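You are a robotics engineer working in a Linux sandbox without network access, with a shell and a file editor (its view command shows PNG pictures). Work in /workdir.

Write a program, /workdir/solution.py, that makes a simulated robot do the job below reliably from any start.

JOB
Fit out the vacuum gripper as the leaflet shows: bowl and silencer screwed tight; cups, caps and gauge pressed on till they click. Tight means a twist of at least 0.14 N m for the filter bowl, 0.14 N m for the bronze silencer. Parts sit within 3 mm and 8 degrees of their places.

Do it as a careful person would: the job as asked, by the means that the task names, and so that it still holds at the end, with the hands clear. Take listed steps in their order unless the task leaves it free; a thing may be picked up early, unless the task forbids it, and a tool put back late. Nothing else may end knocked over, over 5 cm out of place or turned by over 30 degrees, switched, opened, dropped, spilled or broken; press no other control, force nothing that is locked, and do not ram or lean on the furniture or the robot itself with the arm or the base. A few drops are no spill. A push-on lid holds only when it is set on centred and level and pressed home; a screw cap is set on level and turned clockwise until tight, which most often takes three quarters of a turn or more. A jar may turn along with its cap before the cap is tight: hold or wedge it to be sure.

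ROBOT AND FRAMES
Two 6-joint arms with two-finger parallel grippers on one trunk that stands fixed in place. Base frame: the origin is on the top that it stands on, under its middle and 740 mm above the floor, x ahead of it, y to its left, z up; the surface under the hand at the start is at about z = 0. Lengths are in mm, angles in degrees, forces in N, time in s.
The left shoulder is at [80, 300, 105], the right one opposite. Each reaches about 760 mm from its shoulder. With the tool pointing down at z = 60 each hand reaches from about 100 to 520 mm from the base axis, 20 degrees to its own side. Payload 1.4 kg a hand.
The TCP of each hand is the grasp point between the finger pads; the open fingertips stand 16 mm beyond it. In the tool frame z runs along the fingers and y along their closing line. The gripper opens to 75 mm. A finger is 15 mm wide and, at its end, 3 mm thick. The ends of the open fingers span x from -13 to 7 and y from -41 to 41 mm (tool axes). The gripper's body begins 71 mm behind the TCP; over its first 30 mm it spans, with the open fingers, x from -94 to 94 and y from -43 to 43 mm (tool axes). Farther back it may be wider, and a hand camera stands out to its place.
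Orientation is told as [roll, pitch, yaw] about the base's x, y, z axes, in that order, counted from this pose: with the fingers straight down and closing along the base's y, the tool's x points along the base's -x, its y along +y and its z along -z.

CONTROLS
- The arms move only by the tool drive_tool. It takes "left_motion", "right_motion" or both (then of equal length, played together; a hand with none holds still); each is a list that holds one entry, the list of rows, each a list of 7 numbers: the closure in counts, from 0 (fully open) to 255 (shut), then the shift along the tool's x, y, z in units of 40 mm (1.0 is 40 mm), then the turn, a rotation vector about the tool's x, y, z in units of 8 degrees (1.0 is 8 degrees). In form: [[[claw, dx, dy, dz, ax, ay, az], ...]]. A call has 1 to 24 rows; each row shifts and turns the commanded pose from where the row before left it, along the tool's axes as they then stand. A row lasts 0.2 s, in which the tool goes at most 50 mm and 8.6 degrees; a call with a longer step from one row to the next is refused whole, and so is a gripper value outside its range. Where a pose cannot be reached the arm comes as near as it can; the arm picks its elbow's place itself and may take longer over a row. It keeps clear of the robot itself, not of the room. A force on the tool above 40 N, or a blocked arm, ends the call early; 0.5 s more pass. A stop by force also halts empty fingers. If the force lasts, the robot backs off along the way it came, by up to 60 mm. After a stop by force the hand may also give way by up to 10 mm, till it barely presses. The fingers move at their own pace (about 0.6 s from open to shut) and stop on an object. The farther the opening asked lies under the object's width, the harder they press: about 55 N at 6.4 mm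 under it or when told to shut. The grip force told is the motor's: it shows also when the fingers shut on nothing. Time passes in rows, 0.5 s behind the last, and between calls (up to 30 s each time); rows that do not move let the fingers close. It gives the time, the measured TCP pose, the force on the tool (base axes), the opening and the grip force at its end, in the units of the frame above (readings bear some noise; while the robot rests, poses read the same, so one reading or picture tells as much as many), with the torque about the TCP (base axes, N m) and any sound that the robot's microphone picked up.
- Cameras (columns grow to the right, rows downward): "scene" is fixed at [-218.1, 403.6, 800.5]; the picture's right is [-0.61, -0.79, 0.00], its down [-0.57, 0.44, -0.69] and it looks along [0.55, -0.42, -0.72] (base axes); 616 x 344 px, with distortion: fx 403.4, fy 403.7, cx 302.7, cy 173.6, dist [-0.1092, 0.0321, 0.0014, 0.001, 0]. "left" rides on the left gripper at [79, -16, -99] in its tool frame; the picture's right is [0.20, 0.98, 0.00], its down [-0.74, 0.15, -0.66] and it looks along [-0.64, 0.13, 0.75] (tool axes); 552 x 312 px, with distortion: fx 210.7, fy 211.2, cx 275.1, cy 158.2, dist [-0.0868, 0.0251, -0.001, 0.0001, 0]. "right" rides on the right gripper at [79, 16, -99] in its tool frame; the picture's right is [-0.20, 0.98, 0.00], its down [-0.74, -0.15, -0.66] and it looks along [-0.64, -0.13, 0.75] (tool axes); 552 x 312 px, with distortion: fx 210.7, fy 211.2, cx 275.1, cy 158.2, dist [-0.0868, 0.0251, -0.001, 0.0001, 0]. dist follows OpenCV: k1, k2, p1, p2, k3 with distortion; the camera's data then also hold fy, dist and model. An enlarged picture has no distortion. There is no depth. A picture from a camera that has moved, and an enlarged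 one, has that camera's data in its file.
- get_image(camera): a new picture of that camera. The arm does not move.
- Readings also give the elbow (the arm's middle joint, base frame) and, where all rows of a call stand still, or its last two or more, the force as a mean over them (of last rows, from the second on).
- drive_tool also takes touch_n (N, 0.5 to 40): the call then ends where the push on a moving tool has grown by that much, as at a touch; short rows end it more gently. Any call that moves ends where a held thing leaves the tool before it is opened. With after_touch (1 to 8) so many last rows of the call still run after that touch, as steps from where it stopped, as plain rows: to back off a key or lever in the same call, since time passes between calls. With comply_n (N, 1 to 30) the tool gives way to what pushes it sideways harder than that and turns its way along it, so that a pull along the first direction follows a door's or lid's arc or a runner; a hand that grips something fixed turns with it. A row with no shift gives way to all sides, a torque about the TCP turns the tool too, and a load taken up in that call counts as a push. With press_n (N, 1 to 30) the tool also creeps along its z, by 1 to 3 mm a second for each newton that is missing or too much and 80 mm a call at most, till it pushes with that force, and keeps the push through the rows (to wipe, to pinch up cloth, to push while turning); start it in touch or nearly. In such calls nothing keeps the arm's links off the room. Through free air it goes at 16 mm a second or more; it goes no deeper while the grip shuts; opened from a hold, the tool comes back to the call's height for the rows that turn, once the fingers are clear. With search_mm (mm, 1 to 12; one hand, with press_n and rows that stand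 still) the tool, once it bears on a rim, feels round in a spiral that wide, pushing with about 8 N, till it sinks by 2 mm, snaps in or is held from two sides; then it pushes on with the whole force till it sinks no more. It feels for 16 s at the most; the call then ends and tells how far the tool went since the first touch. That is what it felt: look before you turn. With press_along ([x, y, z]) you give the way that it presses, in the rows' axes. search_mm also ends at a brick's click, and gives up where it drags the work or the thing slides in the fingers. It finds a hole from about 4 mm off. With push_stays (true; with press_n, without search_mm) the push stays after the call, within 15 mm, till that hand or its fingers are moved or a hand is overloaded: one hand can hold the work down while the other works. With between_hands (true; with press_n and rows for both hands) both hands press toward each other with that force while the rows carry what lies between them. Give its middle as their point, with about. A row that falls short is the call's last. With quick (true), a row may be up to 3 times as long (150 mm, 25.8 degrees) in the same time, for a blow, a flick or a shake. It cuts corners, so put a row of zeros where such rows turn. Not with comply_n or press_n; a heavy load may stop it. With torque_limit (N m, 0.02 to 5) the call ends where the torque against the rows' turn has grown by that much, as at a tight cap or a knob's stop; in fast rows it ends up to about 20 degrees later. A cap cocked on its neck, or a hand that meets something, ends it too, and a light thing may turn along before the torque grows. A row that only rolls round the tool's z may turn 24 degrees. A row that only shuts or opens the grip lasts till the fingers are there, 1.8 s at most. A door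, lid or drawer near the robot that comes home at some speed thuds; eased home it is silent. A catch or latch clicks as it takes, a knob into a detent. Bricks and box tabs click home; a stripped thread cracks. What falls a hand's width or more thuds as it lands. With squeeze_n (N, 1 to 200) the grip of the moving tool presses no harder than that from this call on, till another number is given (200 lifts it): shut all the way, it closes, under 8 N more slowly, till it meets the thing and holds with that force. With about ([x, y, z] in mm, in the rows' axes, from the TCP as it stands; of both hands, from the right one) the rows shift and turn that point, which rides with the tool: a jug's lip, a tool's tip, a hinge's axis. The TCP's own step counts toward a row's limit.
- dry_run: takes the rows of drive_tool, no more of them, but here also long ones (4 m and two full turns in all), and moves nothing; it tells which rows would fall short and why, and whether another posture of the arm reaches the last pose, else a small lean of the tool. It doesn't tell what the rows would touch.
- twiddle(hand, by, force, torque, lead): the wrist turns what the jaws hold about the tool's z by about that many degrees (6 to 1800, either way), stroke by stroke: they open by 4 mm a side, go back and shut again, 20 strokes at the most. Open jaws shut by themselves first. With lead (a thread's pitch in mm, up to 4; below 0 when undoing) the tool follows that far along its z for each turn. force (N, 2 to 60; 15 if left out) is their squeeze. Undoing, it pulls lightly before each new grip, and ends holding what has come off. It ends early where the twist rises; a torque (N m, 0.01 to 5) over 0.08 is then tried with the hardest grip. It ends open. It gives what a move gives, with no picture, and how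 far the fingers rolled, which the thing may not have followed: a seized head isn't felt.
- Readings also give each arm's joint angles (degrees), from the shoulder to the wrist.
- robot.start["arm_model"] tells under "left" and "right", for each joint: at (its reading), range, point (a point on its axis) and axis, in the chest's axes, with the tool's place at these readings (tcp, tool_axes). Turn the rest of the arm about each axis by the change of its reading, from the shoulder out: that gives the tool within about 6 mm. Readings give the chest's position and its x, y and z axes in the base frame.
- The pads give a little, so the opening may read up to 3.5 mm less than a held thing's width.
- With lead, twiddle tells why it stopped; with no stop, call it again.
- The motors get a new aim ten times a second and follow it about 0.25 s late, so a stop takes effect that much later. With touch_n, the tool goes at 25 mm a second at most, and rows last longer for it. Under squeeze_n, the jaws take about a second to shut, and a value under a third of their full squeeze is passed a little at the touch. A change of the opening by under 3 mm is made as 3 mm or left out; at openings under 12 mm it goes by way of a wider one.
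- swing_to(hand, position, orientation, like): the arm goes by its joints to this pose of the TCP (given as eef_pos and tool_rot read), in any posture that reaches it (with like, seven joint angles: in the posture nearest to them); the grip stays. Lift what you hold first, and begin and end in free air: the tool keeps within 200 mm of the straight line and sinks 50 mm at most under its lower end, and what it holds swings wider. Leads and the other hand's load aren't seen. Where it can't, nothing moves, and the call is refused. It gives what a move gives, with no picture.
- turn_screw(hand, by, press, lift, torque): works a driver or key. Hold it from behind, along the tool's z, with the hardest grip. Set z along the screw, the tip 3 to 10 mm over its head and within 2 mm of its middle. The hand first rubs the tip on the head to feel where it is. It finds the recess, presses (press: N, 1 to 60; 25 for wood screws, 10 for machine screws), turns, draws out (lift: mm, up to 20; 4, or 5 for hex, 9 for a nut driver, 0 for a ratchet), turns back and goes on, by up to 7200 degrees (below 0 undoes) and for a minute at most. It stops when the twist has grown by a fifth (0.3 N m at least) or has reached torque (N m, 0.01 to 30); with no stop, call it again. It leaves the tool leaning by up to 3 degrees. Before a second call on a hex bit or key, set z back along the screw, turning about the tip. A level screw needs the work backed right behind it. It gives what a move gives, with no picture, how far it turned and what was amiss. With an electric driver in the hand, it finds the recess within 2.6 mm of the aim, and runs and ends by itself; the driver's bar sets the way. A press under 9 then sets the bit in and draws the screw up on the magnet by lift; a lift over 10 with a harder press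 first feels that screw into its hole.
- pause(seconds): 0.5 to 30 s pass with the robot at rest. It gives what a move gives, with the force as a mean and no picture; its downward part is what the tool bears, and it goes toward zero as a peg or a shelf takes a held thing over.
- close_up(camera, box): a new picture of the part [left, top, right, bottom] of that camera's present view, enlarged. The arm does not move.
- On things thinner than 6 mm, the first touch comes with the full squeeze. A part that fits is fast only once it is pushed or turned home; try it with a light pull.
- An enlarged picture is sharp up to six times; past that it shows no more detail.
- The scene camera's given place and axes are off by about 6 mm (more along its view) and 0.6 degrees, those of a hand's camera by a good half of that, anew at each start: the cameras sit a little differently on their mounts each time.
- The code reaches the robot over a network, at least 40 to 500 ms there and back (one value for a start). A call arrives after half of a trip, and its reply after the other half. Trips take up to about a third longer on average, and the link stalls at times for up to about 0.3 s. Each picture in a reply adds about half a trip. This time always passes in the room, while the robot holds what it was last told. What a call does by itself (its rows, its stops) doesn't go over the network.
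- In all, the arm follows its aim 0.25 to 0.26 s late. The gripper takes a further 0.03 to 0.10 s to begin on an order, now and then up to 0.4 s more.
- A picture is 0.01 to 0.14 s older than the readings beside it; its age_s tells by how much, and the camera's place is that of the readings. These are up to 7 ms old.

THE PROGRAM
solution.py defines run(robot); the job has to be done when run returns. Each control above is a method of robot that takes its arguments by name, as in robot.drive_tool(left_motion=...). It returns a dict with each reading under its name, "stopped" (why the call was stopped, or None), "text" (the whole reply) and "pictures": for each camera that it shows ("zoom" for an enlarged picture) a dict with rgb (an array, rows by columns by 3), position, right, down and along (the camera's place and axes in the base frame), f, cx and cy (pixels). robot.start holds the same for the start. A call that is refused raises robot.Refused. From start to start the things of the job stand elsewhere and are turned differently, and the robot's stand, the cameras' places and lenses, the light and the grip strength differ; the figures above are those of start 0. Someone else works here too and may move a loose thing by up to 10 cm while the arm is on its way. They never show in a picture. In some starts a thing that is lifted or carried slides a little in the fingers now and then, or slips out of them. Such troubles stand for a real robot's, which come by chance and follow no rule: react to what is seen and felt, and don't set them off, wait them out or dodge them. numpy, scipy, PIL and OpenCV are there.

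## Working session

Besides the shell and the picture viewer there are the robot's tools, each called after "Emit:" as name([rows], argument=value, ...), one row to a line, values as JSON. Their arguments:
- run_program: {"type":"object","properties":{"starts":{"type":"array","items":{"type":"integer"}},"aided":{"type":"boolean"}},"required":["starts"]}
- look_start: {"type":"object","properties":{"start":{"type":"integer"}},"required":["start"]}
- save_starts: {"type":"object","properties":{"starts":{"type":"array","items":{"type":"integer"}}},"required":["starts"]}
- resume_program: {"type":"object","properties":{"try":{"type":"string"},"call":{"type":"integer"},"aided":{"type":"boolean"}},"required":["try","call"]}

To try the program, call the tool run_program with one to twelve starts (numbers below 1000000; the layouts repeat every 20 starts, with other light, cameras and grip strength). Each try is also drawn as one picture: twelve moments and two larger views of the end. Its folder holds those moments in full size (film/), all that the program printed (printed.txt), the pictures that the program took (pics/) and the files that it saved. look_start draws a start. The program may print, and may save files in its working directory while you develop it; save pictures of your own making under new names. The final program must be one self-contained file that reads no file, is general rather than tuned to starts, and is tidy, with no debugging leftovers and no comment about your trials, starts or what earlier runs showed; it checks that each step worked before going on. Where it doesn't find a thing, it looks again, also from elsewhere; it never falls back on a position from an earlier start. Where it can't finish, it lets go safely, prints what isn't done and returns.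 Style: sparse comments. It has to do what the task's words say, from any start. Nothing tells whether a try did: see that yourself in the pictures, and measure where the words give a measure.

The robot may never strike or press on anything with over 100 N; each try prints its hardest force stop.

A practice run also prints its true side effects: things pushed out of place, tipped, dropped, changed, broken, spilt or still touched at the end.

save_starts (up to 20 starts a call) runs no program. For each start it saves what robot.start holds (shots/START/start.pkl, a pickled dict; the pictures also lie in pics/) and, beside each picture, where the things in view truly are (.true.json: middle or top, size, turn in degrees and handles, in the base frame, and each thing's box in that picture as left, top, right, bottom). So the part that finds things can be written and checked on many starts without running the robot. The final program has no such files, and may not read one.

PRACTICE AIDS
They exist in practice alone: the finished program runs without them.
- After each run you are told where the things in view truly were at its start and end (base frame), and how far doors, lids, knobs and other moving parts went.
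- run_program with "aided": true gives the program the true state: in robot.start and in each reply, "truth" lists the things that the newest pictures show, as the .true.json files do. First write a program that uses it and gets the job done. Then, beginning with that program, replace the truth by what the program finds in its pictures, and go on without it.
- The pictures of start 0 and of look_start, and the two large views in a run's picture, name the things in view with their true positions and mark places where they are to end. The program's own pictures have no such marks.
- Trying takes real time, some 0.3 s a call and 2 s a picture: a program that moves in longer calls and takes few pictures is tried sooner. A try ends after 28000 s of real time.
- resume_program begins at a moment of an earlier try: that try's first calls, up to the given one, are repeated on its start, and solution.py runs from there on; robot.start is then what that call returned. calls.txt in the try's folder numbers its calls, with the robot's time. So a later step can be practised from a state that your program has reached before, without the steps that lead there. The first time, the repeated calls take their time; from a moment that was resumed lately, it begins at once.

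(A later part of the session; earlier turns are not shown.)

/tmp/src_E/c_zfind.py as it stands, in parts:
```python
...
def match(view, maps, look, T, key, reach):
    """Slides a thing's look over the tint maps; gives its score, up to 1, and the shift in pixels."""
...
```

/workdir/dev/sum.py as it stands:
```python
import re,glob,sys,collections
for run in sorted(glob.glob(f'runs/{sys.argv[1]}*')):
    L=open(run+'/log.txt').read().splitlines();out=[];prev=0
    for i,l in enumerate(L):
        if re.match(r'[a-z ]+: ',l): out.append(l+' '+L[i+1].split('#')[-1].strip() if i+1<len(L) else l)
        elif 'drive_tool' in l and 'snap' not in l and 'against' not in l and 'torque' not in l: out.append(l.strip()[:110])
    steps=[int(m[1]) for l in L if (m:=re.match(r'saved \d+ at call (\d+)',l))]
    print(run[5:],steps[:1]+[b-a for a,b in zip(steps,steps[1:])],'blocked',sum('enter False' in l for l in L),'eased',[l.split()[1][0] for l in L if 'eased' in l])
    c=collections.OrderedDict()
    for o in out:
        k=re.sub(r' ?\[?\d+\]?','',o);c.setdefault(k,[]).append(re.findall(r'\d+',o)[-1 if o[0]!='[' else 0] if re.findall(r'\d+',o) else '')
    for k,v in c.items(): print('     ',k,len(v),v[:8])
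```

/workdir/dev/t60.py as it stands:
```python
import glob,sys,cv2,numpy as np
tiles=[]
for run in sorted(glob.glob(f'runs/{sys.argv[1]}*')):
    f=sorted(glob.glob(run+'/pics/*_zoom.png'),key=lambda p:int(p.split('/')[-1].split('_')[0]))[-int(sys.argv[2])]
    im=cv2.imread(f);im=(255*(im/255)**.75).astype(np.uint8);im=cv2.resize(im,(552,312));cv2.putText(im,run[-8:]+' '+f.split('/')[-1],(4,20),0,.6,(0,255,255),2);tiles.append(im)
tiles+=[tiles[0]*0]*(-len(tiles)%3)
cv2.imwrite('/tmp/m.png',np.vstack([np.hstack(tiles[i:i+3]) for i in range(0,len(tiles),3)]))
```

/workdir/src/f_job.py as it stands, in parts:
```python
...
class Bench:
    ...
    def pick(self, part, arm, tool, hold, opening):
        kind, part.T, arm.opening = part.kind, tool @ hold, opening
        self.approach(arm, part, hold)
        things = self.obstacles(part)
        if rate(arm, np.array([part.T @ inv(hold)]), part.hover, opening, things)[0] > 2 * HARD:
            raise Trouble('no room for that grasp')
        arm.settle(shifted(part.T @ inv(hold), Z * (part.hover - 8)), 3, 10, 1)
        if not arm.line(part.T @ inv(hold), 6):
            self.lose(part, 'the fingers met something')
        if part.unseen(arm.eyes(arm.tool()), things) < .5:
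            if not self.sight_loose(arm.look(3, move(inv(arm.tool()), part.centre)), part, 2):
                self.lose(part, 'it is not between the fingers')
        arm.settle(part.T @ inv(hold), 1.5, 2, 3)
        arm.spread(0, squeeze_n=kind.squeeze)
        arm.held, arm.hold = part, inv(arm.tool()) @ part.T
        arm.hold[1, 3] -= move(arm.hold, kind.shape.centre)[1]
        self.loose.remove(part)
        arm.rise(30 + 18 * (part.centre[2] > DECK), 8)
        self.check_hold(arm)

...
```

```bash
tail -n 23 /tmp/bash_jobs.1000/8eb6e71f2848/stdout; cat /tmp/bash_jobs.1000/8eb6e71f2848/stderr
```

```text
140 999999999999998999999999999999999999999999999999999   999999999999997999999999999999999999999999999999999
  11r 12r 11r 17r 18r 43r 16r 12r 13r 14r 25l  9r 10r 13l 14r  22s
  16r 17r 24r 30r 21r 53l 19r 11l 13l 12l 13l  9l 11l  9l 12l  18s
  16r 14r 11l 33r 35r 87r 19r 15l 18r 13l 22l 12l 19r 12l 17l  20s
  19r 17r 28r 21l 26r 87r 19r 13l 16l 12l 18l 11l 14l 16l 63l  18s
  17r 19r 13r 28r 21r 74r 17r 14r 15r 17l 17r 11r 10r 15l 20r  18s
  15r 17r 27r 35r 20r 44r 18r 14l 16r 13l 19r 12l 18l 12l 15l  22s
  13r 12r 14r 45r 20r 80r 18r 15r 15r 14l 22l 12r 11r 13l 36l  21s
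  15r 13r 18r 34r 21r 76r 21r 14l 16r 14l 20l 12l 18l 11l 19l  20s
  13r 17r 15r 39r 21r 79r 21r 15r 17r 16l 19r 12r 12r 15l 43l  19s
  14r 13r 16r 33r 20r 76r 19r 14l 13r 12l 12r 11l 14r 11l 17r  18s
  15l 13r 17l 27r 26l 44r 18r 11l 14l 12l 13l  9l 11l  9l 17l  14s
  16l 20r 21l 32r 28r 63r 20r 13l 15l 14l 26l 11l 13l 14l 15l  15s
  13r 31r 13r 32r 20r 64r 17r 14r 14r 14r 23l 12r 10r 15l 28l  24s
  14r 19r 15r 36r 21r 47r 18r 16r 14r 14l 23l 14r 25r 12l 21l  20s
  15r 14r 11l 20l 32r 46r 17r 14l 20l 20l 43l 12l 21l 14l 34r  18s
  14r 14r 17r 24l 20r 43r 17r 13l 17l 12l 14l 10l 12r 10l 13l  16s
  12r 13r 16r 29r 19r 41r 18r 12l 15l 11l 14l  9l 13l 11l 13r  15s
  15l 16r 17l 26l 21r 49l 18r 13l 17r 12l 23l 11l 12r 10l 14l  16s
  12r 14r 17r 17r 32r 41r 19r 13r 14r 17r 57r  9r  9r 12r 27l  14s
  15r 19l 17r 33r 20r 44r 19r 14l 16r 14l 18r 11l 15l 12l 18l  17s

75/75 R/R 41/44 -/- 73/73 82/82 96/96 73/73 42/42 75/75 41/41 73/73 R/R 78/79 53/53 45/45 40/41 R/R R/R 43/44 R/R 75/75 42/44 64/64 75/75 41/41 75/75 80/80 R/R 40/40 39/39 117/117 62/63 40/42 195/195 R/R 41/42 40/41 72/72 75/75 41/41 77/77 41/41 40/42 78/78 44/44 75/75 75/75 41/43 120/120
```

```bash
cd /workdir; sed -i "s/'the fingers met something'/'stopped on the way down'/" src/f_job.py; ./mk.sh x12; rm -rf /tmp/src_F; cp -r src /tmp/src_F
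```

```text
built
```

Emit:
run_program(starts=[136,137,138,139,140,141,142,143,144,145,146,147])

```text
start 136: the program ran to its end; ended at 1579 s after 887 calls; force stops 0; side effects: none; picture: runs/039_start136/film.png
truly, at the start (base frame, mm): spacer sleeve middle [329.0, 311.0, 13.0], turned 159.0 degrees; spacer sleeve middle [417.0, 446.0, 13.0], turned 45.0 degrees; spacer sleeve middle [315.0, 372.0, 13.0], turned -134.0 degrees; spacer sleeve middle [499.0, 278.0, 13.0], turned 141.0 degrees; filter element middle [395.0, -299.0, 13.0], turned -49.0 degrees; ejector cartridge middle [138.0, -148.0, 22.0], turned 52.0 degrees; suction cup middle [345.0, 233.0, 18.0], turned -52.0 degrees; suction cup middle [428.0, 190.0, 18.0], turned 26.0 degrees; suction cup middle [472.0, 119.0, 18.0], turned -20.0 degrees; suction cup middle [105.0, 72.0, 18.0], turned -141.0 degrees; blanking cap middle [204.0, 0.0, 9.0], turned 176.0 degrees; filter bowl middle [330.0, -201.0, 22.0], turned 45.0 degrees; bronze silencer middle [226.0, -392.0, 16.0], turned -166.0 degrees; vacuum gauge middle [409.0, -200.0, 38.0], turned -116.0 degrees; parts stand middle [420.0, -178.0, 17.0], turned -116.0 degrees; gripper leaflet middle [626.0, 17.0, 133.0], turned -90.0 degrees
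truly, at the end (base frame, mm): spacer sleeve middle [364.0, 54.0, 63.0], turned 120.0 degrees; spacer sleeve middle [364.0, -55.0, 63.0], turned -24.0 degrees; spacer sleeve middle [305.0, 55.0, 63.0], turned 153.0 degrees; spacer sleeve middle [306.0, -55.0, 63.0], turned 101.0 degrees; filter element middle [335.0, 118.0, 69.0], turned 9.0 degrees; suction cup middle [364.0, 55.0, 93.0], turned -74.0 degrees; suction cup middle [364.0, -55.0, 93.0], turned -14.0 degrees; suction cup middle [306.0, 55.0, 93.0], turned -94.0 degrees; suction cup middle [306.0, -55.0, 93.0], turned 21.0 degrees; blanking cap middle [364.0, 0.0, 59.0], turned 154.0 degrees; blanking cap middle [306.0, 0.0, 59.0], turned -159.0 degrees; filter bowl middle [335.0, 118.0, 68.0], turned -95.0 degrees; bronze silencer middle [363.0, -115.0, 69.0], turned -120.0 degrees; vacuum gauge middle [305.0, -115.0, 61.0], turned -175.0 degrees
done All parts are fitted. calls 887 t 1578.8 cpu 221

start 137: the program ran to its end; ended at 1525 s after 871 calls; force stops 0; side effects: none; picture: runs/039_start137/film.png
truly, at the start (base frame, mm): spacer sleeve middle [235.0, 207.0, 13.0], turned -20.0 degrees; spacer sleeve middle [612.0, 202.0, 13.0], turned 61.0 degrees; spacer sleeve middle [269.0, 299.0, 13.0], turned 159.0 degrees; filter element middle [480.0, 49.0, 13.0], turned 71.0 degrees; ejector cartridge middle [320.0, -180.0, 22.0], turned 112.0 degrees; suction cup middle [494.0, 152.0, 18.0], turned -84.0 degrees; suction cup middle [382.0, 296.0, 18.0], turned -44.0 degrees; suction cup middle [284.0, 243.0, 18.0], turned -99.0 degrees; suction cup middle [272.0, 90.0, 18.0], turned 39.0 degrees; blanking cap middle [533.0, -141.0, 9.0], turned -167.0 degrees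; blanking cap middle [150.0, 27.0, 9.0], turned -79.0 degrees; filter bowl middle [293.0, -124.0, 22.0], turned 12.0 degrees; bronze silencer middle [289.0, -56.0, 16.0], turned -157.0 degrees; vacuum gauge middle [437.0, -186.0, 38.0], turned -119.0 degrees; parts stand middle [449.0, -164.0, 17.0], turned -119.0 degrees; gripper leaflet middle [677.0, -55.0, 133.0], turned -89.0 degrees
truly, at the end (base frame, mm): spacer sleeve middle [414.0, 105.0, 63.0], turned -173.0 degrees; spacer sleeve middle [414.0, -5.0, 63.0], turned -49.0 degrees; spacer sleeve middle [356.0, -6.0, 63.0], turned -16.0 degrees; filter element middle [385.0, 168.0, 69.0], turned 28.0 degrees; suction cup middle [356.0, -5.0, 93.0], turned -53.0 degrees; suction cup middle [414.0, 105.0, 93.0], turned -72.0 degrees; suction cup middle [414.0, -5.0, 93.0], turned 0.0 degrees; blanking cap middle [356.0, 50.0, 59.0], turned -154.0 degrees; blanking cap middle [414.0, 50.0, 59.0], turned 67.0 degrees; bronze silencer middle [413.0, -65.0, 69.0], turned 137.0 degrees; vacuum gauge middle [355.0, -65.0, 61.0], turned -168.0 degrees
done All parts are fitted. calls 871 t 1525.1 cpu 203

start 138: the program ran to its end; ended at 1599 s after 976 calls; force stops 0; side effects: none; picture: runs/039_start138/film.png
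truly, at the start (base frame, mm): spacer sleeve middle [448.0, 22.0, 13.0], turned 122.0 degrees; spacer sleeve middle [512.0, -199.0, 13.0], turned 47.0 degrees; filter element middle [575.0, -454.0, 13.0], turned 160.0 degrees; ejector cartridge middle [487.0, -586.0, 22.0], turned 40.0 degrees; suction cup middle [486.0, -36.0, 18.0], turned -70.0 degrees; suction cup middle [380.0, 231.0, 18.0], turned 150.0 degrees; suction cup middle [208.0, 18.0, 18.0], turned -101.0 degrees; blanking cap middle [481.0, -253.0, 9.0], turned 37.0 degrees; blanking cap middle [419.0, -374.0, 9.0], turned -172.0 degrees; filter bowl middle [250.0, -281.0, 22.0], turned -35.0 degrees; bronze silencer middle [88.0, -461.0, 16.0], turned 11.0 degrees; vacuum gauge middle [426.0, -486.0, 38.0], turned -107.0 degrees; parts stand middle [433.0, -462.0, 17.0], turned -107.0 degrees; gripper leaflet middle [660.0, -184.0, 133.0], turned -95.0 degrees
truly, at the end (base frame, mm): spacer sleeve middle [414.0, -145.0, 63.0], turned 121.0 degrees; spacer sleeve middle [356.0, -254.0, 63.0], turned 63.0 degrees; spacer sleeve middle [414.0, -255.0, 63.0], turned -10.0 degrees; spacer sleeve middle [356.0, -145.0, 63.0], turned 114.0 degrees; filter element middle [385.0, -81.0, 69.0], turned -143.0 degrees; suction cup middle [356.0, -255.0, 93.0], turned 14.0 degrees; suction cup middle [414.0, -255.0, 93.0], turned -71.0 degrees; suction cup middle [356.0, -145.0, 93.0], turned 159.0 degrees; suction cup middle [414.0, -145.0, 93.0], turned -141.0 degrees; blanking cap middle [414.0, -200.0, 59.0], turned 36.0 degrees; blanking cap middle [356.0, -200.0, 59.0], turned -86.0 degrees; filter bowl middle [385.0, -82.0, 68.0], turned 83.0 degrees; bronze silencer middle [413.0, -315.0,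 69.0], turned -29.0 degrees; vacuum gauge middle [355.0, -315.0, 61.0], turned -178.0 degrees; parts stand middle [433.0, -462.0, 17.0], turned -107.0 degrees
done All parts are fitted. calls 976 t 1598.7 cpu 279

start 139: the program ran to its end; ended at 1243 s after 821 calls; force stops 0; side effects: none; picture: runs/039_start139/film.png
truly, at the start (base frame, mm): spacer sleeve middle [172.0, 169.0, 13.0], turned -175.0 degrees; spacer sleeve middle [245.0, 67.0, 13.0], turned 165.0 degrees; spacer sleeve middle [355.0, 220.0, 13.0], turned 164.0 degrees; spacer sleeve middle [487.0, 167.0, 13.0], turned -75.0 degrees; filter element middle [352.0, -234.0, 13.0], turned 63.0 degrees; ejector cartridge middle [201.0, -177.0, 22.0], turned -147.0 degrees; suction cup middle [449.0, 47.0, 18.0], turned -24.0 degrees; suction cup middle [119.0, 182.0, 18.0], turned -164.0 degrees; suction cup middle [177.0, 103.0, 18.0], turned -19.0 degrees; suction cup middle [462.0, 263.0, 18.0], turned -44.0 degrees; blanking cap middle [135.0, -45.0, 9.0], turned -118.0 degrees; blanking cap middle [257.0, 27.0, 9.0], turned 127.0 degrees; filter bowl middle [506.0, -392.0, 22.0], turned -98.0 degrees; bronze silencer middle [308.0, -351.0, 16.0], turned 55.0 degrees; vacuum gauge middle [446.0, -244.0, 38.0], turned -75.0 degrees; parts stand middle [439.0, -220.0, 17.0], turned -75.0 degrees
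truly, at the end (base frame, mm): spacer sleeve middle [364.0, -55.0, 63.0], turned 157.0 degrees; spacer sleeve middle [306.0, -55.0, 63.0], turned 127.0 degrees; spacer sleeve middle [364.0, 54.0, 63.0], turned 171.0 degrees; spacer sleeve middle [306.0, 55.0, 63.0], turned -113.0 degrees; filter element middle [335.0, 118.0, 69.0], turned 112.0 degrees; suction cup middle [306.0, -55.0, 93.0], turned -76.0 degrees; suction cup middle [306.0, 55.0, 93.0], turned -152.0 degrees; suction cup middle [364.0, 55.0, 93.0], turned -5.0 degrees; suction cup middle [364.0, -55.0, 93.0], turned -82.0 degrees; blanking cap middle [364.0, 0.0, 59.0], turned -129.0 degrees; blanking cap middle [306.0, 0.0, 59.0], turned -34.0 degrees; filter bowl middle [335.0, 118.0, 68.0], turned 52.0 degrees; bronze silencer middle [363.0, -115.0, 69.0], turned 18.0 degrees; vacuum gauge middle [305.0, -115.0, 61.0], turned 6.0 degrees
done All parts are fitted. calls 821 t 1243.0 cpu 181

start 140: the program ran to its end; ended at 1122 s after 785 calls; force stops 0; side effects: none; picture: runs/039_start140/film.png
truly, at the start (base frame, mm): spacer sleeve middle [210.0, 154.0, 13.0], turned 25.0 degrees; spacer sleeve middle [151.0, 68.0, 13.0], turned -26.0 degrees; spacer sleeve middle [184.0, 286.0, 13.0], turned -161.0 degrees; spacer sleeve middle [426.0, 59.0, 13.0], turned 173.0 degrees; filter element middle [373.0, -561.0, 13.0], turned -111.0 degrees; ejector cartridge middle [244.0, -285.0, 22.0], turned -33.0 degrees; suction cup middle [286.0, 109.0, 18.0], turned 49.0 degrees; suction cup middle [66.0, 100.0, 18.0], turned 69.0 degrees; suction cup middle [192.0, -54.0, 18.0], turned -58.0 degrees; suction cup middle [519.0, 172.0, 18.0], turned 158.0 degrees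; blanking cap middle [467.0, -115.0, 9.0], turned 136.0 degrees; filter bowl middle [463.0, -222.0, 22.0], turned -84.0 degrees; bronze silencer middle [278.0, -481.0, 16.0], turned 42.0 degrees; vacuum gauge middle [394.0, -378.0, 38.0], turned -116.0 degrees; parts stand middle [405.0, -356.0, 17.0], turned -116.0 degrees; gripper leaflet middle [629.0, -166.0, 133.0], turned -89.0 degrees
truly, at the end (base frame, mm): spacer sleeve middle [364.0, -155.0, 63.0], turned -15.0 degrees; spacer sleeve middle [364.0, -45.0, 63.0], turned -68.0 degrees; spacer sleeve middle [306.0, -155.0, 63.0], turned 67.0 degrees; spacer sleeve middle [306.0, -45.0, 63.0], turned 164.0 degrees; filter element middle [335.0, 18.0, 69.0], turned -21.0 degrees; suction cup middle [364.0, -155.0, 93.0], turned 12.0 degrees; suction cup middle [306.0, -155.0, 93.0], turned 79.0 degrees; suction cup middle [364.0, -45.0, 93.0], turned -77.0 degrees; suction cup middle [306.0, -45.0, 93.0], turned 164.0 degrees; blanking cap middle [306.0, -100.0, 59.0], turned 146.0 degrees; blanking cap middle [364.0, -100.0, 59.0], turned 55.0 degrees; filter bowl middle [335.0, 18.0, 68.0], turned -6.0 degrees; bronze silencer middle [363.0, -215.0, 69.0], turned -11.0 degrees; vacuum gauge middle [305.0, -215.0, 61.0], turned -176.0 degrees; parts stand middle [405.0, -356.0, 17.0], turned -116.0 degrees
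done All parts are fitted. calls 785 t 1121.9 cpu 182

start 141: the program ran to its end; ended at 1222 s after 731 calls; force stops 0; side effects: none; picture: runs/039_start141/film.png
truly, at the start (base frame, mm): spacer sleeve middle [233.0, 211.0, 13.0], turned 140.0 degrees; spacer sleeve middle [182.0, 367.0, 13.0], turned -157.0 degrees; spacer sleeve middle [437.0, 208.0, 13.0], turned 122.0 degrees; spacer sleeve middle [283.0, 347.0, 13.0], turned 105.0 degrees; filter element middle [460.0, -208.0, 13.0], turned -16.0 degrees; ejector cartridge middle [156.0, -20.0, 22.0], turned 21.0 degrees; suction cup middle [114.0, 137.0, 18.0], turned -69.0 degrees; suction cup middle [231.0, 125.0, 18.0], turned -64.0 degrees; suction cup middle [154.0, 48.0, 18.0], turned -55.0 degrees; suction cup middle [420.0, 398.0, 18.0], turned 128.0 degrees; blanking cap middle [216.0, -213.0, 9.0], turned 96.0 degrees; blanking cap middle [399.0, -114.0, 9.0], turned -21.0 degrees; filter bowl middle [348.0, -344.0, 22.0], turned -116.0 degrees; bronze silencer middle [235.0, -59.0, 16.0], turned 123.0 degrees; vacuum gauge middle [389.0, -232.0, 38.0], turned -81.0 degrees; parts stand middle [385.0, -207.0, 17.0], turned -81.0 degrees
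truly, at the end (base frame, mm): spacer sleeve middle [306.0, -5.0, 63.0], turned -177.0 degrees; spacer sleeve middle [363.0, -5.0, 63.0], turned 96.0 degrees; spacer sleeve middle [364.0, 105.0, 63.0], turned 59.0 degrees; filter element middle [335.0, 168.0, 69.0], turned 130.0 degrees; suction cup middle [306.0, 105.0, 93.0], turned -14.0 degrees; suction cup middle [306.0, -5.0, 93.0], turned -91.0 degrees; suction cup middle [364.0, 105.0, 93.0], turned -33.0 degrees; suction cup middle [364.0, -5.0, 93.0], turned 72.0 degrees; blanking cap middle [364.0, 50.0, 59.0], turned 137.0 degrees; blanking cap middle [306.0, 50.0, 59.0], turned 112.0 degrees; filter bowl middle [335.0, 168.0, 68.0], turned 135.0 degrees; bronze silencer middle [363.0, -65.0, 69.0], turned 48.0 degrees; vacuum gauge middle [305.0, -65.0, 61.0], turned -179.0 degrees
done All parts are fitted. calls 731 t 1221.9 cpu 168

start 142: the program ran to its end; ended at 1553 s after 1012 calls; force stops 0; side effects: none; picture: runs/039_start142/film.png
truly, at the start (base frame, mm): spacer sleeve middle [301.0, 134.0, 13.0], turned 123.0 degrees; spacer sleeve middle [538.0, 31.0, 13.0], turned -123.0 degrees; spacer sleeve middle [487.0, 309.0, 13.0], turned 25.0 degrees; spacer sleeve middle [269.0, 292.0, 13.0], turned 92.0 degrees; filter element middle [209.0, 26.0, 13.0], turned 44.0 degrees; ejector cartridge middle [475.0, -61.0, 22.0], turned -177.0 degrees; suction cup middle [259.0, 207.0, 18.0], turned 176.0 degrees; suction cup middle [367.0, 151.0, 18.0], turned -77.0 degrees; suction cup middle [340.0, 224.0, 18.0], turned 67.0 degrees; suction cup middle [517.0, 207.0, 18.0], turned 62.0 degrees; blanking cap middle [106.0, -87.0, 9.0], turned -51.0 degrees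; filter bowl middle [421.0, -395.0, 22.0], turned 80.0 degrees; bronze silencer middle [299.0, -216.0, 16.0], turned 25.0 degrees; vacuum gauge middle [305.0, -338.0, 38.0], turned -91.0 degrees; parts stand middle [306.0, -313.0, 17.0], turned -91.0 degrees; gripper leaflet middle [673.0, -12.0, 133.0], turned -90.0 degrees
truly, at the end (base frame, mm): spacer sleeve middle [414.0, -105.0, 63.0], turned 116.0 degrees; spacer sleeve middle [356.0, -105.0, 63.0], turned -140.0 degrees; spacer sleeve middle [356.0, 5.0, 63.0], turned -19.0 degrees; spacer sleeve middle [413.0, 5.0, 63.0], turned 80.0 degrees; filter element middle [385.0, 68.0, 69.0], turned 67.0 degrees; suction cup middle [356.0, 5.0, 93.0], turned 88.0 degrees; suction cup middle [356.0, -105.0, 93.0], turned -147.0 degrees; suction cup middle [414.0, 5.0, 93.0], turned 56.0 degrees; suction cup middle [414.0, -105.0, 93.0], turned 25.0 degrees; blanking cap middle [414.0, -50.0, 59.0], turned -129.0 degrees; blanking cap middle [356.0, -50.0, 59.0], turned -50.0 degrees; filter bowl middle [385.0, 68.0, 68.0], turned -158.0 degrees; bronze silencer middle [413.0, -165.0, 69.0], turned 12.0 degrees; vacuum gauge middle [355.0, -165.0, 61.0], turned 3.0 degrees; parts stand middle [305.0, -313.0, 17.0], turned -91.0 degrees
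done All parts are fitted. calls 1012 t 1552.9 cpu 277

start 143: the program ran to its end; ended at 1086 s after 767 calls; force stops 0; side effects: none; picture: runs/039_start143/film.png
truly, at the start (base frame, mm): spacer sleeve middle [533.0, 53.0, 13.0], turned -88.0 degrees; spacer sleeve middle [284.0, 236.0, 13.0], turned 179.0 degrees; spacer sleeve middle [270.0, 382.0, 13.0], turned -146.0 degrees; spacer sleeve middle [483.0, 287.0, 13.0], turned -85.0 degrees; filter element middle [219.0, -268.0, 13.0], turned -62.0 degrees; ejector cartridge middle [533.0, -308.0, 22.0], turned 87.0 degrees; suction cup middle [428.0, 291.0, 18.0], turned -59.0 degrees; suction cup middle [304.0, 33.0, 18.0], turned 110.0 degrees; suction cup middle [465.0, 4.0, 18.0], turned 60.0 degrees; suction cup middle [501.0, 170.0, 18.0], turned 128.0 degrees; blanking cap middle [526.0, -96.0, 9.0], turned 8.0 degrees; blanking cap middle [402.0, -341.0, 9.0], turned -92.0 degrees; filter bowl middle [298.0, -112.0, 22.0], turned -47.0 degrees; bronze silencer middle [380.0, -217.0, 16.0], turned 97.0 degrees; vacuum gauge middle [443.0, -261.0, 38.0], turned -102.0 degrees; parts stand middle [448.0, -237.0, 17.0], turned -102.0 degrees
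truly, at the end (base frame, mm): spacer sleeve middle [356.0, -5.0, 63.0], turned -71.0 degrees; spacer sleeve middle [413.0, 105.0, 63.0], turned 167.0 degrees; spacer sleeve middle [356.0, 105.0, 63.0], turned -113.0 degrees; filter element middle [386.0, 168.0, 69.0], turned 69.0 degrees; suction cup middle [414.0, 105.0, 93.0], turned -87.0 degrees; suction cup middle [356.0, 105.0, 93.0], turned 131.0 degrees; suction cup middle [356.0, -5.0, 93.0], turned 32.0 degrees; suction cup middle [414.0, -5.0, 93.0], turned 130.0 degrees; blanking cap middle [356.0, 50.0, 59.0], turned 37.0 degrees; blanking cap middle [414.0, 50.0, 59.0], turned -43.0 degrees; filter bowl middle [385.0, 168.0, 68.0], turned -146.0 degrees; bronze silencer middle [413.0, -65.0, 69.0], turned 45.0 degrees; vacuum gauge middle [355.0, -65.0, 61.0], turned -100.0 degrees
done All parts are fitted. calls 767 t 1086.0 cpu 190

start 144: the program ran to its end; ended at 1330 s after 864 calls; force stops 0; side effects: none; picture: runs/039_start144/film.png
truly, at the start (base frame, mm): spacer sleeve middle [267.0, -2.0, 13.0], turned -179.0 degrees; spacer sleeve middle [379.0, 130.0, 13.0], turned 175.0 degrees; spacer sleeve middle [343.0, 248.0, 13.0], turned 66.0 degrees; spacer sleeve middle [216.0, 78.0, 13.0], turned 47.0 degrees; filter element middle [211.0, -228.0, 13.0], turned -3.0 degrees; ejector cartridge middle [485.0, -155.0, 22.0], turned 76.0 degrees; suction cup middle [286.0, 48.0, 18.0], turned -110.0 degrees; suction cup middle [219.0, -11.0, 18.0], turned -5.0 degrees; suction cup middle [451.0, 153.0, 18.0], turned 55.0 degrees; suction cup middle [495.0, -10.0, 18.0], turned -157.0 degrees; blanking cap middle [301.0, -45.0, 9.0], turned -138.0 degrees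; blanking cap middle [561.0, -505.0, 9.0], turned -21.0 degrees; filter bowl middle [273.0, -99.0, 22.0], turned -175.0 degrees; bronze silencer middle [235.0, -375.0, 16.0], turned 179.0 degrees; vacuum gauge middle [344.0, -388.0, 38.0], turned -121.0 degrees; parts stand middle [356.0, -366.0, 17.0], turned -121.0 degrees
truly, at the end (base frame, mm): spacer sleeve middle [414.0, -155.0, 63.0], turned 150.0 degrees; spacer sleeve middle [356.0, -45.0, 63.0], turned 162.0 degrees; spacer sleeve middle [356.0, -155.0, 63.0], turned -36.0 degrees; spacer sleeve middle [414.0, -45.0, 63.0], turned 16.0 degrees; filter element middle [385.0, 18.0, 69.0], turned 46.0 degrees; suction cup middle [414.0, -155.0, 93.0], turned 148.0 degrees; suction cup middle [414.0, -45.0, 93.0], turned -35.0 degrees; suction cup middle [356.0, -45.0, 93.0], turned 55.0 degrees; suction cup middle [356.0, -155.0, 93.0], turned 163.0 degrees; blanking cap middle [414.0, -100.0, 59.0], turned 171.0 degrees; blanking cap middle [356.0, -100.0, 59.0], turned 39.0 degrees; filter bowl middle [385.0, 18.0, 68.0], turned -116.0 degrees; bronze silencer middle [413.0, -215.0, 69.0], turned 23.0 degrees; vacuum gauge middle [355.0, -215.0, 61.0], turned 178.0 degrees; parts stand middle [356.0, -366.0, 17.0], turned -121.0 degrees
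done All parts are fitted. calls 864 t 1330.4 cpu 188

start 145: the program ran to its end; ended at 1213 s after 863 calls; force stops 0; side effects: none; picture: runs/039_start145/film.png
truly, at the start (base frame, mm): spacer sleeve middle [256.0, 188.0, 13.0], turned 66.0 degrees; spacer sleeve middle [165.0, 193.0, 13.0], turned 135.0 degrees; spacer sleeve middle [481.0, -21.0, 13.0], turned 159.0 degrees; spacer sleeve middle [264.0, 296.0, 13.0], turned -62.0 degrees; filter element middle [128.0, -200.0, 13.0], turned -167.0 degrees; ejector cartridge middle [403.0, -367.0, 22.0], turned 170.0 degrees; suction cup middle [196.0, -28.0, 18.0], turned 124.0 degrees; suction cup middle [317.0, 181.0, 18.0], turned -138.0 degrees; suction cup middle [439.0, 360.0, 18.0], turned 140.0 degrees; suction cup middle [492.0, 141.0, 18.0], turned -140.0 degrees; blanking cap middle [429.0, -459.0, 9.0], turned 15.0 degrees; blanking cap middle [308.0, -148.0, 9.0], turned 23.0 degrees; filter bowl middle [342.0, -211.0, 22.0], turned 87.0 degrees; bronze silencer middle [271.0, -272.0, 16.0], turned 117.0 degrees; vacuum gauge middle [442.0, -293.0, 38.0], turned -103.0 degrees; parts stand middle [447.0, -269.0, 17.0], turned -103.0 degrees
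truly, at the end (base frame, mm): spacer sleeve middle [414.0, -55.0, 63.0], turned 124.0 degrees; spacer sleeve middle [356.0, -56.0, 63.0], turned -141.0 degrees; filter element middle [385.0, 118.0, 69.0], turned -91.0 degrees; suction cup middle [414.0, 55.0, 93.0], turned 146.0 degrees; suction cup middle [356.0, -55.0, 93.0], turned -118.0 degrees; suction cup middle [414.0, -55.0, 93.0], turned 80.0 degrees; suction cup middle [356.0, 55.0, 93.0], turned -122.0 degrees; blanking cap middle [414.0, 0.0, 59.0], turned 72.0 degrees; blanking cap middle [356.0, 0.0, 59.0], turned 51.0 degrees; filter bowl middle [385.0, 118.0, 68.0], turned -145.0 degrees; bronze silencer middle [413.0, -115.0, 69.0], turned -60.0 degrees; vacuum gauge middle [355.0, -115.0, 61.0], turned -113.0 degrees; parts stand middle [447.0, -269.0, 17.0], turned -103.0 degrees
done All parts are fitted. calls 863 t 1212.9 cpu 214

start 146: the program ran to its end; ended at 1418 s after 892 calls; force stops 0; side effects: none; picture: runs/039_start146/film.png
truly, at the start (base frame, mm): spacer sleeve middle [193.0, 179.0, 13.0], turned -65.0 degrees; spacer sleeve middle [473.0, 114.0, 13.0], turned -70.0 degrees; spacer sleeve middle [492.0, -174.0, 13.0], turned -164.0 degrees; spacer sleeve middle [503.0, 166.0, 13.0], turned -31.0 degrees; filter element middle [130.0, -421.0, 13.0], turned -28.0 degrees; ejector cartridge middle [256.0, -238.0, 22.0], turned -100.0 degrees; suction cup middle [226.0, -41.0, 18.0], turned 41.0 degrees; suction cup middle [483.0, 19.0, 18.0], turned -72.0 degrees; suction cup middle [399.0, 126.0, 18.0], turned -10.0 degrees; suction cup middle [225.0, 90.0, 18.0], turned 57.0 degrees; blanking cap middle [196.0, -197.0, 9.0], turned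 134.0 degrees; filter bowl middle [475.0, -239.0, 22.0], turned 124.0 degrees; bronze silencer middle [508.0, -332.0, 16.0], turned 67.0 degrees; vacuum gauge middle [423.0, -378.0, 38.0], turned -91.0 degrees; parts stand middle [424.0, -353.0, 17.0], turned -91.0 degrees; gripper leaflet middle [665.0, -209.0, 133.0], turned -92.0 degrees
truly, at the end (base frame, mm): spacer sleeve middle [414.0, -45.0, 63.0], turned -90.0 degrees; spacer sleeve middle [355.0, -45.0, 63.0], turned -99.0 degrees; spacer sleeve middle [356.0, -155.0, 63.0], turned -83.0 degrees; filter element middle [385.0, 18.0, 69.0], turned 106.0 degrees; suction cup middle [414.0, -45.0, 93.0], turned -104.0 degrees; suction cup middle [356.0, -155.0, 93.0], turned -159.0 degrees; suction cup middle [356.0, -45.0, 93.0], turned 10.0 degrees; suction cup middle [414.0, -155.0, 93.0], turned 20.0 degrees; blanking cap middle [356.0, -100.0, 59.0], turned 145.0 degrees; blanking cap middle [414.0, -100.0, 59.0], turned -125.0 degrees; filter bowl middle [385.0, 18.0, 68.0], turned -104.0 degrees; bronze silencer middle [413.0, -215.0, 69.0], turned 149.0 degrees; vacuum gauge middle [355.0, -215.0, 61.0], turned 2.0 degrees; parts stand middle [424.0, -353.0, 17.0], turned -91.0 degrees
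done All parts are fitted. calls 892 t 1417.6 cpu 235

start 147: the program ran to its end; ended at 1452 s after 889 calls; force stops 0; side effects: none; picture: runs/039_start147/film.png
truly, at the start (base frame, mm): spacer sleeve middle [288.0, -116.0, 13.0], turned 127.0 degrees; spacer sleeve middle [491.0, 145.0, 13.0], turned 138.0 degrees; spacer sleeve middle [200.0, 4.0, 13.0], turned -5.0 degrees; spacer sleeve middle [515.0, 28.0, 13.0], turned -67.0 degrees; filter element middle [511.0, -58.0, 13.0], turned -18.0 degrees; ejector cartridge middle [487.0, -249.0, 22.0], turned -62.0 degrees; suction cup middle [464.0, 216.0, 18.0], turned 6.0 degrees; suction cup middle [290.0, 279.0, 18.0], turned 12.0 degrees; suction cup middle [191.0, 75.0, 18.0], turned 103.0 degrees; suction cup middle [336.0, 184.0, 18.0], turned 47.0 degrees; blanking cap middle [201.0, -247.0, 9.0], turned 151.0 degrees; blanking cap middle [196.0, -83.0, 9.0], turned -137.0 degrees; filter bowl middle [349.0, -190.0, 22.0], turned -127.0 degrees; bronze silencer middle [437.0, -351.0, 16.0], turned -3.0 degrees; vacuum gauge middle [518.0, -173.0, 38.0], turned -65.0 degrees; parts stand middle [508.0, -151.0, 17.0], turned -65.0 degrees
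truly, at the end (base frame, mm): spacer sleeve middle [414.0, -55.0, 63.0], turned 146.0 degrees; spacer sleeve middle [356.0, 55.0, 63.0], turned 127.0 degrees; spacer sleeve middle [414.0, 55.0, 63.0], turned 37.0 degrees; spacer sleeve middle [356.0, -55.0, 63.0], turned -58.0 degrees; filter element middle [385.0, 118.0, 69.0], turned -11.0 degrees; suction cup middle [414.0, -55.0, 93.0], turned -35.0 degrees; suction cup middle [356.0, 55.0, 93.0], turned 2.0 degrees; suction cup middle [414.0, 55.0, 93.0], turned 132.0 degrees; suction cup middle [356.0, -55.0, 93.0], turned 86.0 degrees; blanking cap middle [356.0, 0.0, 59.0], turned -171.0 degrees; blanking cap middle [414.0, 0.0, 59.0], turned -49.0 degrees; filter bowl middle [385.0, 118.0, 68.0], turned 62.0 degrees; bronze silencer middle [413.0, -115.0, 69.0], turned -111.0 degrees; vacuum gauge middle [355.0, -115.0, 61.0], turned 4.0 degrees
done All parts are fitted. calls 889 t 1451.5 cpu 207
```

```bash
cd /workdir; python3 dev/sum.py 039; echo; echo "leant:"; grep -c -i leant runs/039*/log.txt | tr '\n' ' '; echo; python3 dev/t67.py 039; python3 dev/t68.py 039; for r in runs/039*; do echo -n "${r#runs/} twists: "; awk '/turn .* twist/{for(i=1;i<=NF;i++) if($i=="twist") t=$(i+1)} /result/{if(t!=""){printf "%s ",t}; t=""}' $r/log.txt; echo -n " snaps: "; grep -c 'heard: snap' $r/log.txt | tr '\n' ' '; echo -n " heights: "; grep ' result' $r/log.txt | awk '{printf "%s ",$2}'; echo; done
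```

```text
039_start136 [131, 36, 31, 30, 97, 35, 147, 38, 35, 32, 33, 33, 47, 48, 73, 36] blocked 3 eased ['T', 'T']
      silencer: no free way 1 ['362']
       drive_tool: right hand out of reach, approached as far as the arm can: row (row: the arm would meet  1 ['379']
      silencer: stopped on the way down 1 ['379']
      cup: it is no longer where it was 1 ['776']
      cup: it has turned in the fingers 1 ['820']
039_start137 [124, 35, 47, 32, 88, 38, 124, 35, 44, 36, 35, 70, 38, 40, 48, 33] blocked 2 eased []
      cap: it is no longer where it was 1 ['164']
      sleeve: no free way 1 ['527']
      sleeve: no room for that grasp 1 ['641']
039_start138 [150, 35, 30, 29, 96, 34, 106, 36, 34, 35, 36, 64, 100, 38, 60, 89] blocked 3 eased ['T']
      sleeve: it has turned in the fingers 1 ['634']
      cup: it is not in the fingers 1 ['714']
039_start139 [81, 36, 35, 30, 119, 33, 119, 34, 41, 39, 33, 36, 46, 37, 48, 49] blocked 5 eased ['T', 'T']
       drive_tool: stopped in row (left hand): the held thing left the tool; the commanded pose is now the me 2 ['743', '746']
039_start140 [78, 34, 30, 27, 82, 32, 114, 33, 40, 34, 36, 71, 42, 43, 47, 38] blocked 4 eased ['T', 'T']
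      sleeve: no free way 2 ['544', '548']
039_start141 [55, 34, 30, 33, 103, 36, 125, 33, 35, 35, 33, 34, 39, 34, 34, 33] blocked 2 eased ['T']
039_start142 [101, 36, 31, 31, 114, 48, 139, 35, 38, 39, 38, 38, 67, 36, 139, 78] blocked 3 eased ['T']
      cup: it is no longer where it was 1 ['691']
      cup: it is not in the fingers 1 ['826']
039_start143 [67, 33, 31, 53, 85, 35, 145, 33, 34, 33, 35, 35, 34, 42, 31, 36] blocked 1 eased []
039_start144 [82, 34, 37, 51, 97, 32, 126, 34, 40, 37, 42, 68, 34, 54, 50, 42] blocked 3 eased ['T', 'T']
039_start145 [80, 33, 33, 57, 120, 37, 124, 36, 36, 36, 38, 37, 55, 45, 41, 50] blocked 5 eased ['T', 'T', 'T']
      filter element: no free way 1 ['148']
039_start146 [118, 35, 34, 31, 111, 36, 146, 34, 34, 33, 38, 30, 68, 35, 46, 57] blocked 2 eased ['T']
       drive_tool: stopped in row (right hand): the held thing left the tool; the commanded pose is now the  1 ['399']
      silencer: stopped on the way 1 ['399']
      cup: it has turned in the fingers 1 ['720']
039_start147 [70, 40, 49, 31, 114, 38, 164, 40, 35, 42, 38, 42, 46, 55, 46, 34] blocked 6 eased ['T', 'T', 'T']
      cap: it is no longer where it was 1 ['114']

leant:
runs/039_start136/log.txt:0 runs/039_start137/log.txt:0 runs/039_start138/log.txt:0 runs/039_start139/log.txt:0 runs/039_start140/log.txt:0 runs/039_start141/log.txt:0 runs/039_start142/log.txt:0 runs/039_start143/log.txt:0 runs/039_start144/log.txt:0 runs/039_start145/log.txt:0 runs/039_start146/log.txt:0 runs/039_start147/log.txt:0 
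039_start136 leaflet, assembly, table, robot [40. 57. 78. 26.]
039_start137 leaflet, assembly, table, robot [ 67. -17.  92.  73.]
039_start138 leaflet, assembly, table, robot [38.  5. 82. 72.]
039_start139 leaflet, assembly, table, robot [42. 40. 96. 59.]
039_start140 leaflet, assembly, table, robot [ 47.  35. 102.  21.]
039_start141 leaflet, assembly, table, robot [ 63. -29.  79.  88.]
039_start142 leaflet, assembly, table, robot [ 82. -30.  82.  80.]
039_start143 leaflet, assembly, table, robot [ 51. -29.  80.  96.]
039_start144 leaflet, assembly, table, robot [59. 43. 73. 77.]
039_start145 leaflet, assembly, table, robot [86. 45. 88. 45.]
039_start146 leaflet, assembly, table, robot [54. 65. 66. 51.]
039_start147 leaflet, assembly, table, robot [59. 45. 90. 66.]
039_start137 58 ball 8 [322. -18. 138.] fitted 10 left [ 50.  26. 109.  45.  54.  89.] 664
039_start142 55 ball 8 [329. -42. 128.] fitted 14 right [ 41.  21. 119.  53.  52.  81.] 975
039_start143 55 ball 8 [325. -33. 126.] fitted 5 left [ 52.  31. 102.  55.  47.  79.] 346
039_start136 twists: 0.50 0.38  snaps: 7  heights: -0.2 0.0 0.9 -0.1 -1.1 0.0 0.0 -2.5 -3.0 -1.9 -1.9 -1.4 -1.2 0.7 0.6 
039_start137 twists: 0.54 0.41  snaps: 7  heights: -0.7 -0.8 -0.0 0.2 -1.8 -0.8 -1.8 -2.0 -2.3 -1.7 -2.0 -1.0 -0.9 -0.5 -0.3 
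039_start138 twists: 0.52 0.42  snaps: 7  heights: -1.3 -0.9 0.6 0.8 -1.5 -0.2 -0.8 -2.4 -2.8 -1.7 -2.3 -1.2 -1.3 -0.3 -1.0 
039_start139 twists: 0.55 0.39 -0.06  snaps: 7  heights: -0.7 -0.2 1.1 -0.4 -0.8 0.0 0.2 -1.9 -1.4 -1.4 -1.1 -1.1 -0.6 -0.3 0.5 
039_start140 twists: 0.50 0.39  snaps: 7  heights: -0.7 -0.7 0.8 0.2 -0.8 0.1 0.0 -2.6 -2.6 -1.7 -1.8 -1.2 -1.6 -0.7 -0.3 
039_start141 twists: 0.01 0.74 0.57  snaps: 7  heights: -0.3 0.4 1.2 0.1 -0.4 0.4 0.6 -2.4 -1.8 -1.3 -1.0 -1.2 -0.7 -0.4 1.2 
039_start142 twists: 0.64 0.39 -0.01  snaps: 7  heights: -1.1 -0.9 -0.3 -0.2 -0.3 -0.1 -0.3 -2.2 -2.3 -1.6 -1.2 -0.7 -0.5 -0.5 -0.5 
039_start143 twists: 0.73 0.56  snaps: 7  heights: -0.6 -0.1 0.3 0.3 -0.8 -0.4 0.3 -2.0 -1.4 -1.2 -1.3 -1.3 -0.6 0.3 -0.4 
039_start144 twists: 0.03 0.76 0.45  snaps: 7  heights: -0.6 -1.0 1.0 0.7 -1.9 -0.5 -0.5 -2.2 -2.5 -1.3 -2.0 -0.9 -1.4 -0.0 -0.9 
039_start145 twists: 0.59 0.42  snaps: 7  heights: -1.1 -0.7 0.7 0.2 -1.0 -0.3 -0.2 -1.4 -2.4 -1.3 -1.6 -0.8 0.1 -0.4 0.2 
039_start146 twists: 0.59 0.51  snaps: 7  heights: -1.0 -0.5 1.2 -0.4 -1.5 -0.3 -0.8 -2.3 -2.3 -1.5 -1.3 -0.4 -1.4 -0.3 -0.8 
039_start147 twists: 0.67 0.48  snaps: 7  heights: -1.4 -1.0 0.0 -0.2 -0.0 -0.0 0.0 -1.3 -2.5 -1.1 -0.9 -0.8 -0.1 -0.4 -0.7 
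```

View /workdir/runs/039_start137/film.png

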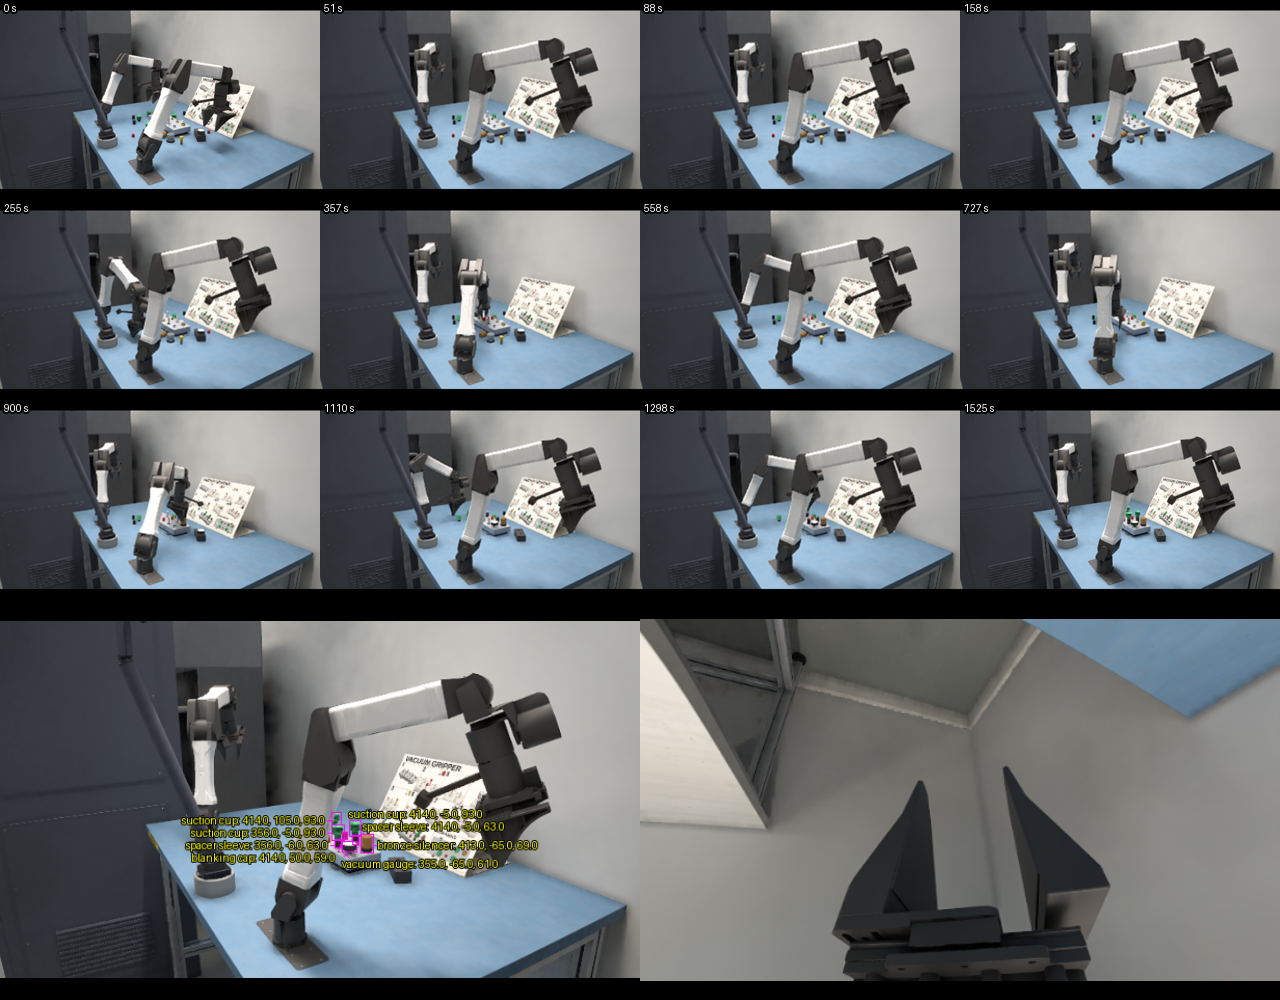

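```bash
cd /workdir; python3 - <<'P'
import glob,re
for run in sorted(glob.glob('runs/039*')):
    L=open(run+'/log.txt').read().splitlines();kind=None;D={}
    for l in L:
        if m:=re.match(r'([a-z ]+) plan',l): kind=m[1]
        if (m:=re.match(r'\s+turn (\S+) (True|False) twist (\S+)',l)) and kind in('filter bowl','silencer'): D.setdefault(kind,[]).append((float(m[1]),m[2],float(m[3])))
    print(run[5:],*[f"{k}: free {[t for d,f,t in v if d<-30 and f=='True']} last {[t for d,f,t in v][-3:]}" for k,v in D.items()])
P
python3 dev/t60.py 039 2
```

```text
039_start136 filter bowl: free [0.06, 0.07, 0.09, 0.1] last [0.3, 0.26, 0.5] silencer: free [0.03, 0.04, 0.08, 0.05] last [-0.21, 0.23, 0.38]
039_start137 filter bowl: free [0.16, 0.2, 0.01, 0.11, 0.03] last [-0.34, 0.25, 0.54] silencer: free [0.05, 0.0, 0.08, 0.03, 0.25] last [0.07, 0.13, 0.41]
039_start138 filter bowl: free [0.16, 0.03, 0.06, 0.06, 0.33] last [-0.21, 0.3, 0.52] silencer: free [0.04, 0.04, 0.07, 0.05] last [0.15, 0.25, 0.42]
039_start139 filter bowl: free [0.1, 0.1, 0.08, 0.05, 0.28] last [-0.18, 0.24, 0.55] silencer: free [0.05, 0.03, 0.05, 0.07] last [0.29, 0.28, 0.39]
039_start140 filter bowl: free [0.02, 0.05, 0.08, 0.05, 0.21] last [-0.26, 0.28, 0.5] silencer: free [-0.0, 0.04, 0.01, 0.05] last [-0.22, 0.23, 0.39]
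039_start141 filter bowl: free [0.06, 0.04, 0.05, 0.04] last [0.28, 0.28, 0.74] silencer: free [0.11, 0.11, 0.04, 0.03, 0.15] last [0.09, 0.28, 0.57]
039_start142 filter bowl: free [0.0, 0.03, 0.07, 0.08, 0.11] last [0.11, -0.13, 0.64] silencer: free [0.07, 0.02, 0.06, 0.01, 0.04] last [-0.19, 0.24, 0.39]
039_start143 filter bowl: free [0.1, 0.07, 0.12, 0.06] last [0.26, 0.35, 0.73] silencer: free [0.14, 0.11, 0.08, -0.0, 0.04] last [0.29, 0.36, 0.56]
039_start144 filter bowl: free [0.06, 0.09, 0.12, -0.01, -0.02, -0.06] last [0.33, 0.21, 0.76] silencer: free [0.06, 0.04, 0.03, 0.05] last [0.23, 0.28, 0.45]
039_start145 filter bowl: free [0.05, 0.01, 0.02, 0.13, 0.06] last [0.2, 0.29, 0.59] silencer: free [0.05, 0.07, 0.07, 0.08, 0.28] last [-0.22, 0.26, 0.42]
039_start146 filter bowl: free [0.09, 0.11, 0.05, 0.05, 0.1] last [0.1, -0.0, 0.59] silencer: free [0.03, 0.02, 0.03, 0.03] last [0.26, 0.3, 0.51]
039_start147 filter bowl: free [0.17, 0.07, 0.05, -0.07, 0.04] last [0.32, 0.19, 0.67] silencer: free [0.03, 0.05, 0.04, -0.01] last [0.25, 0.35, 0.48]
```

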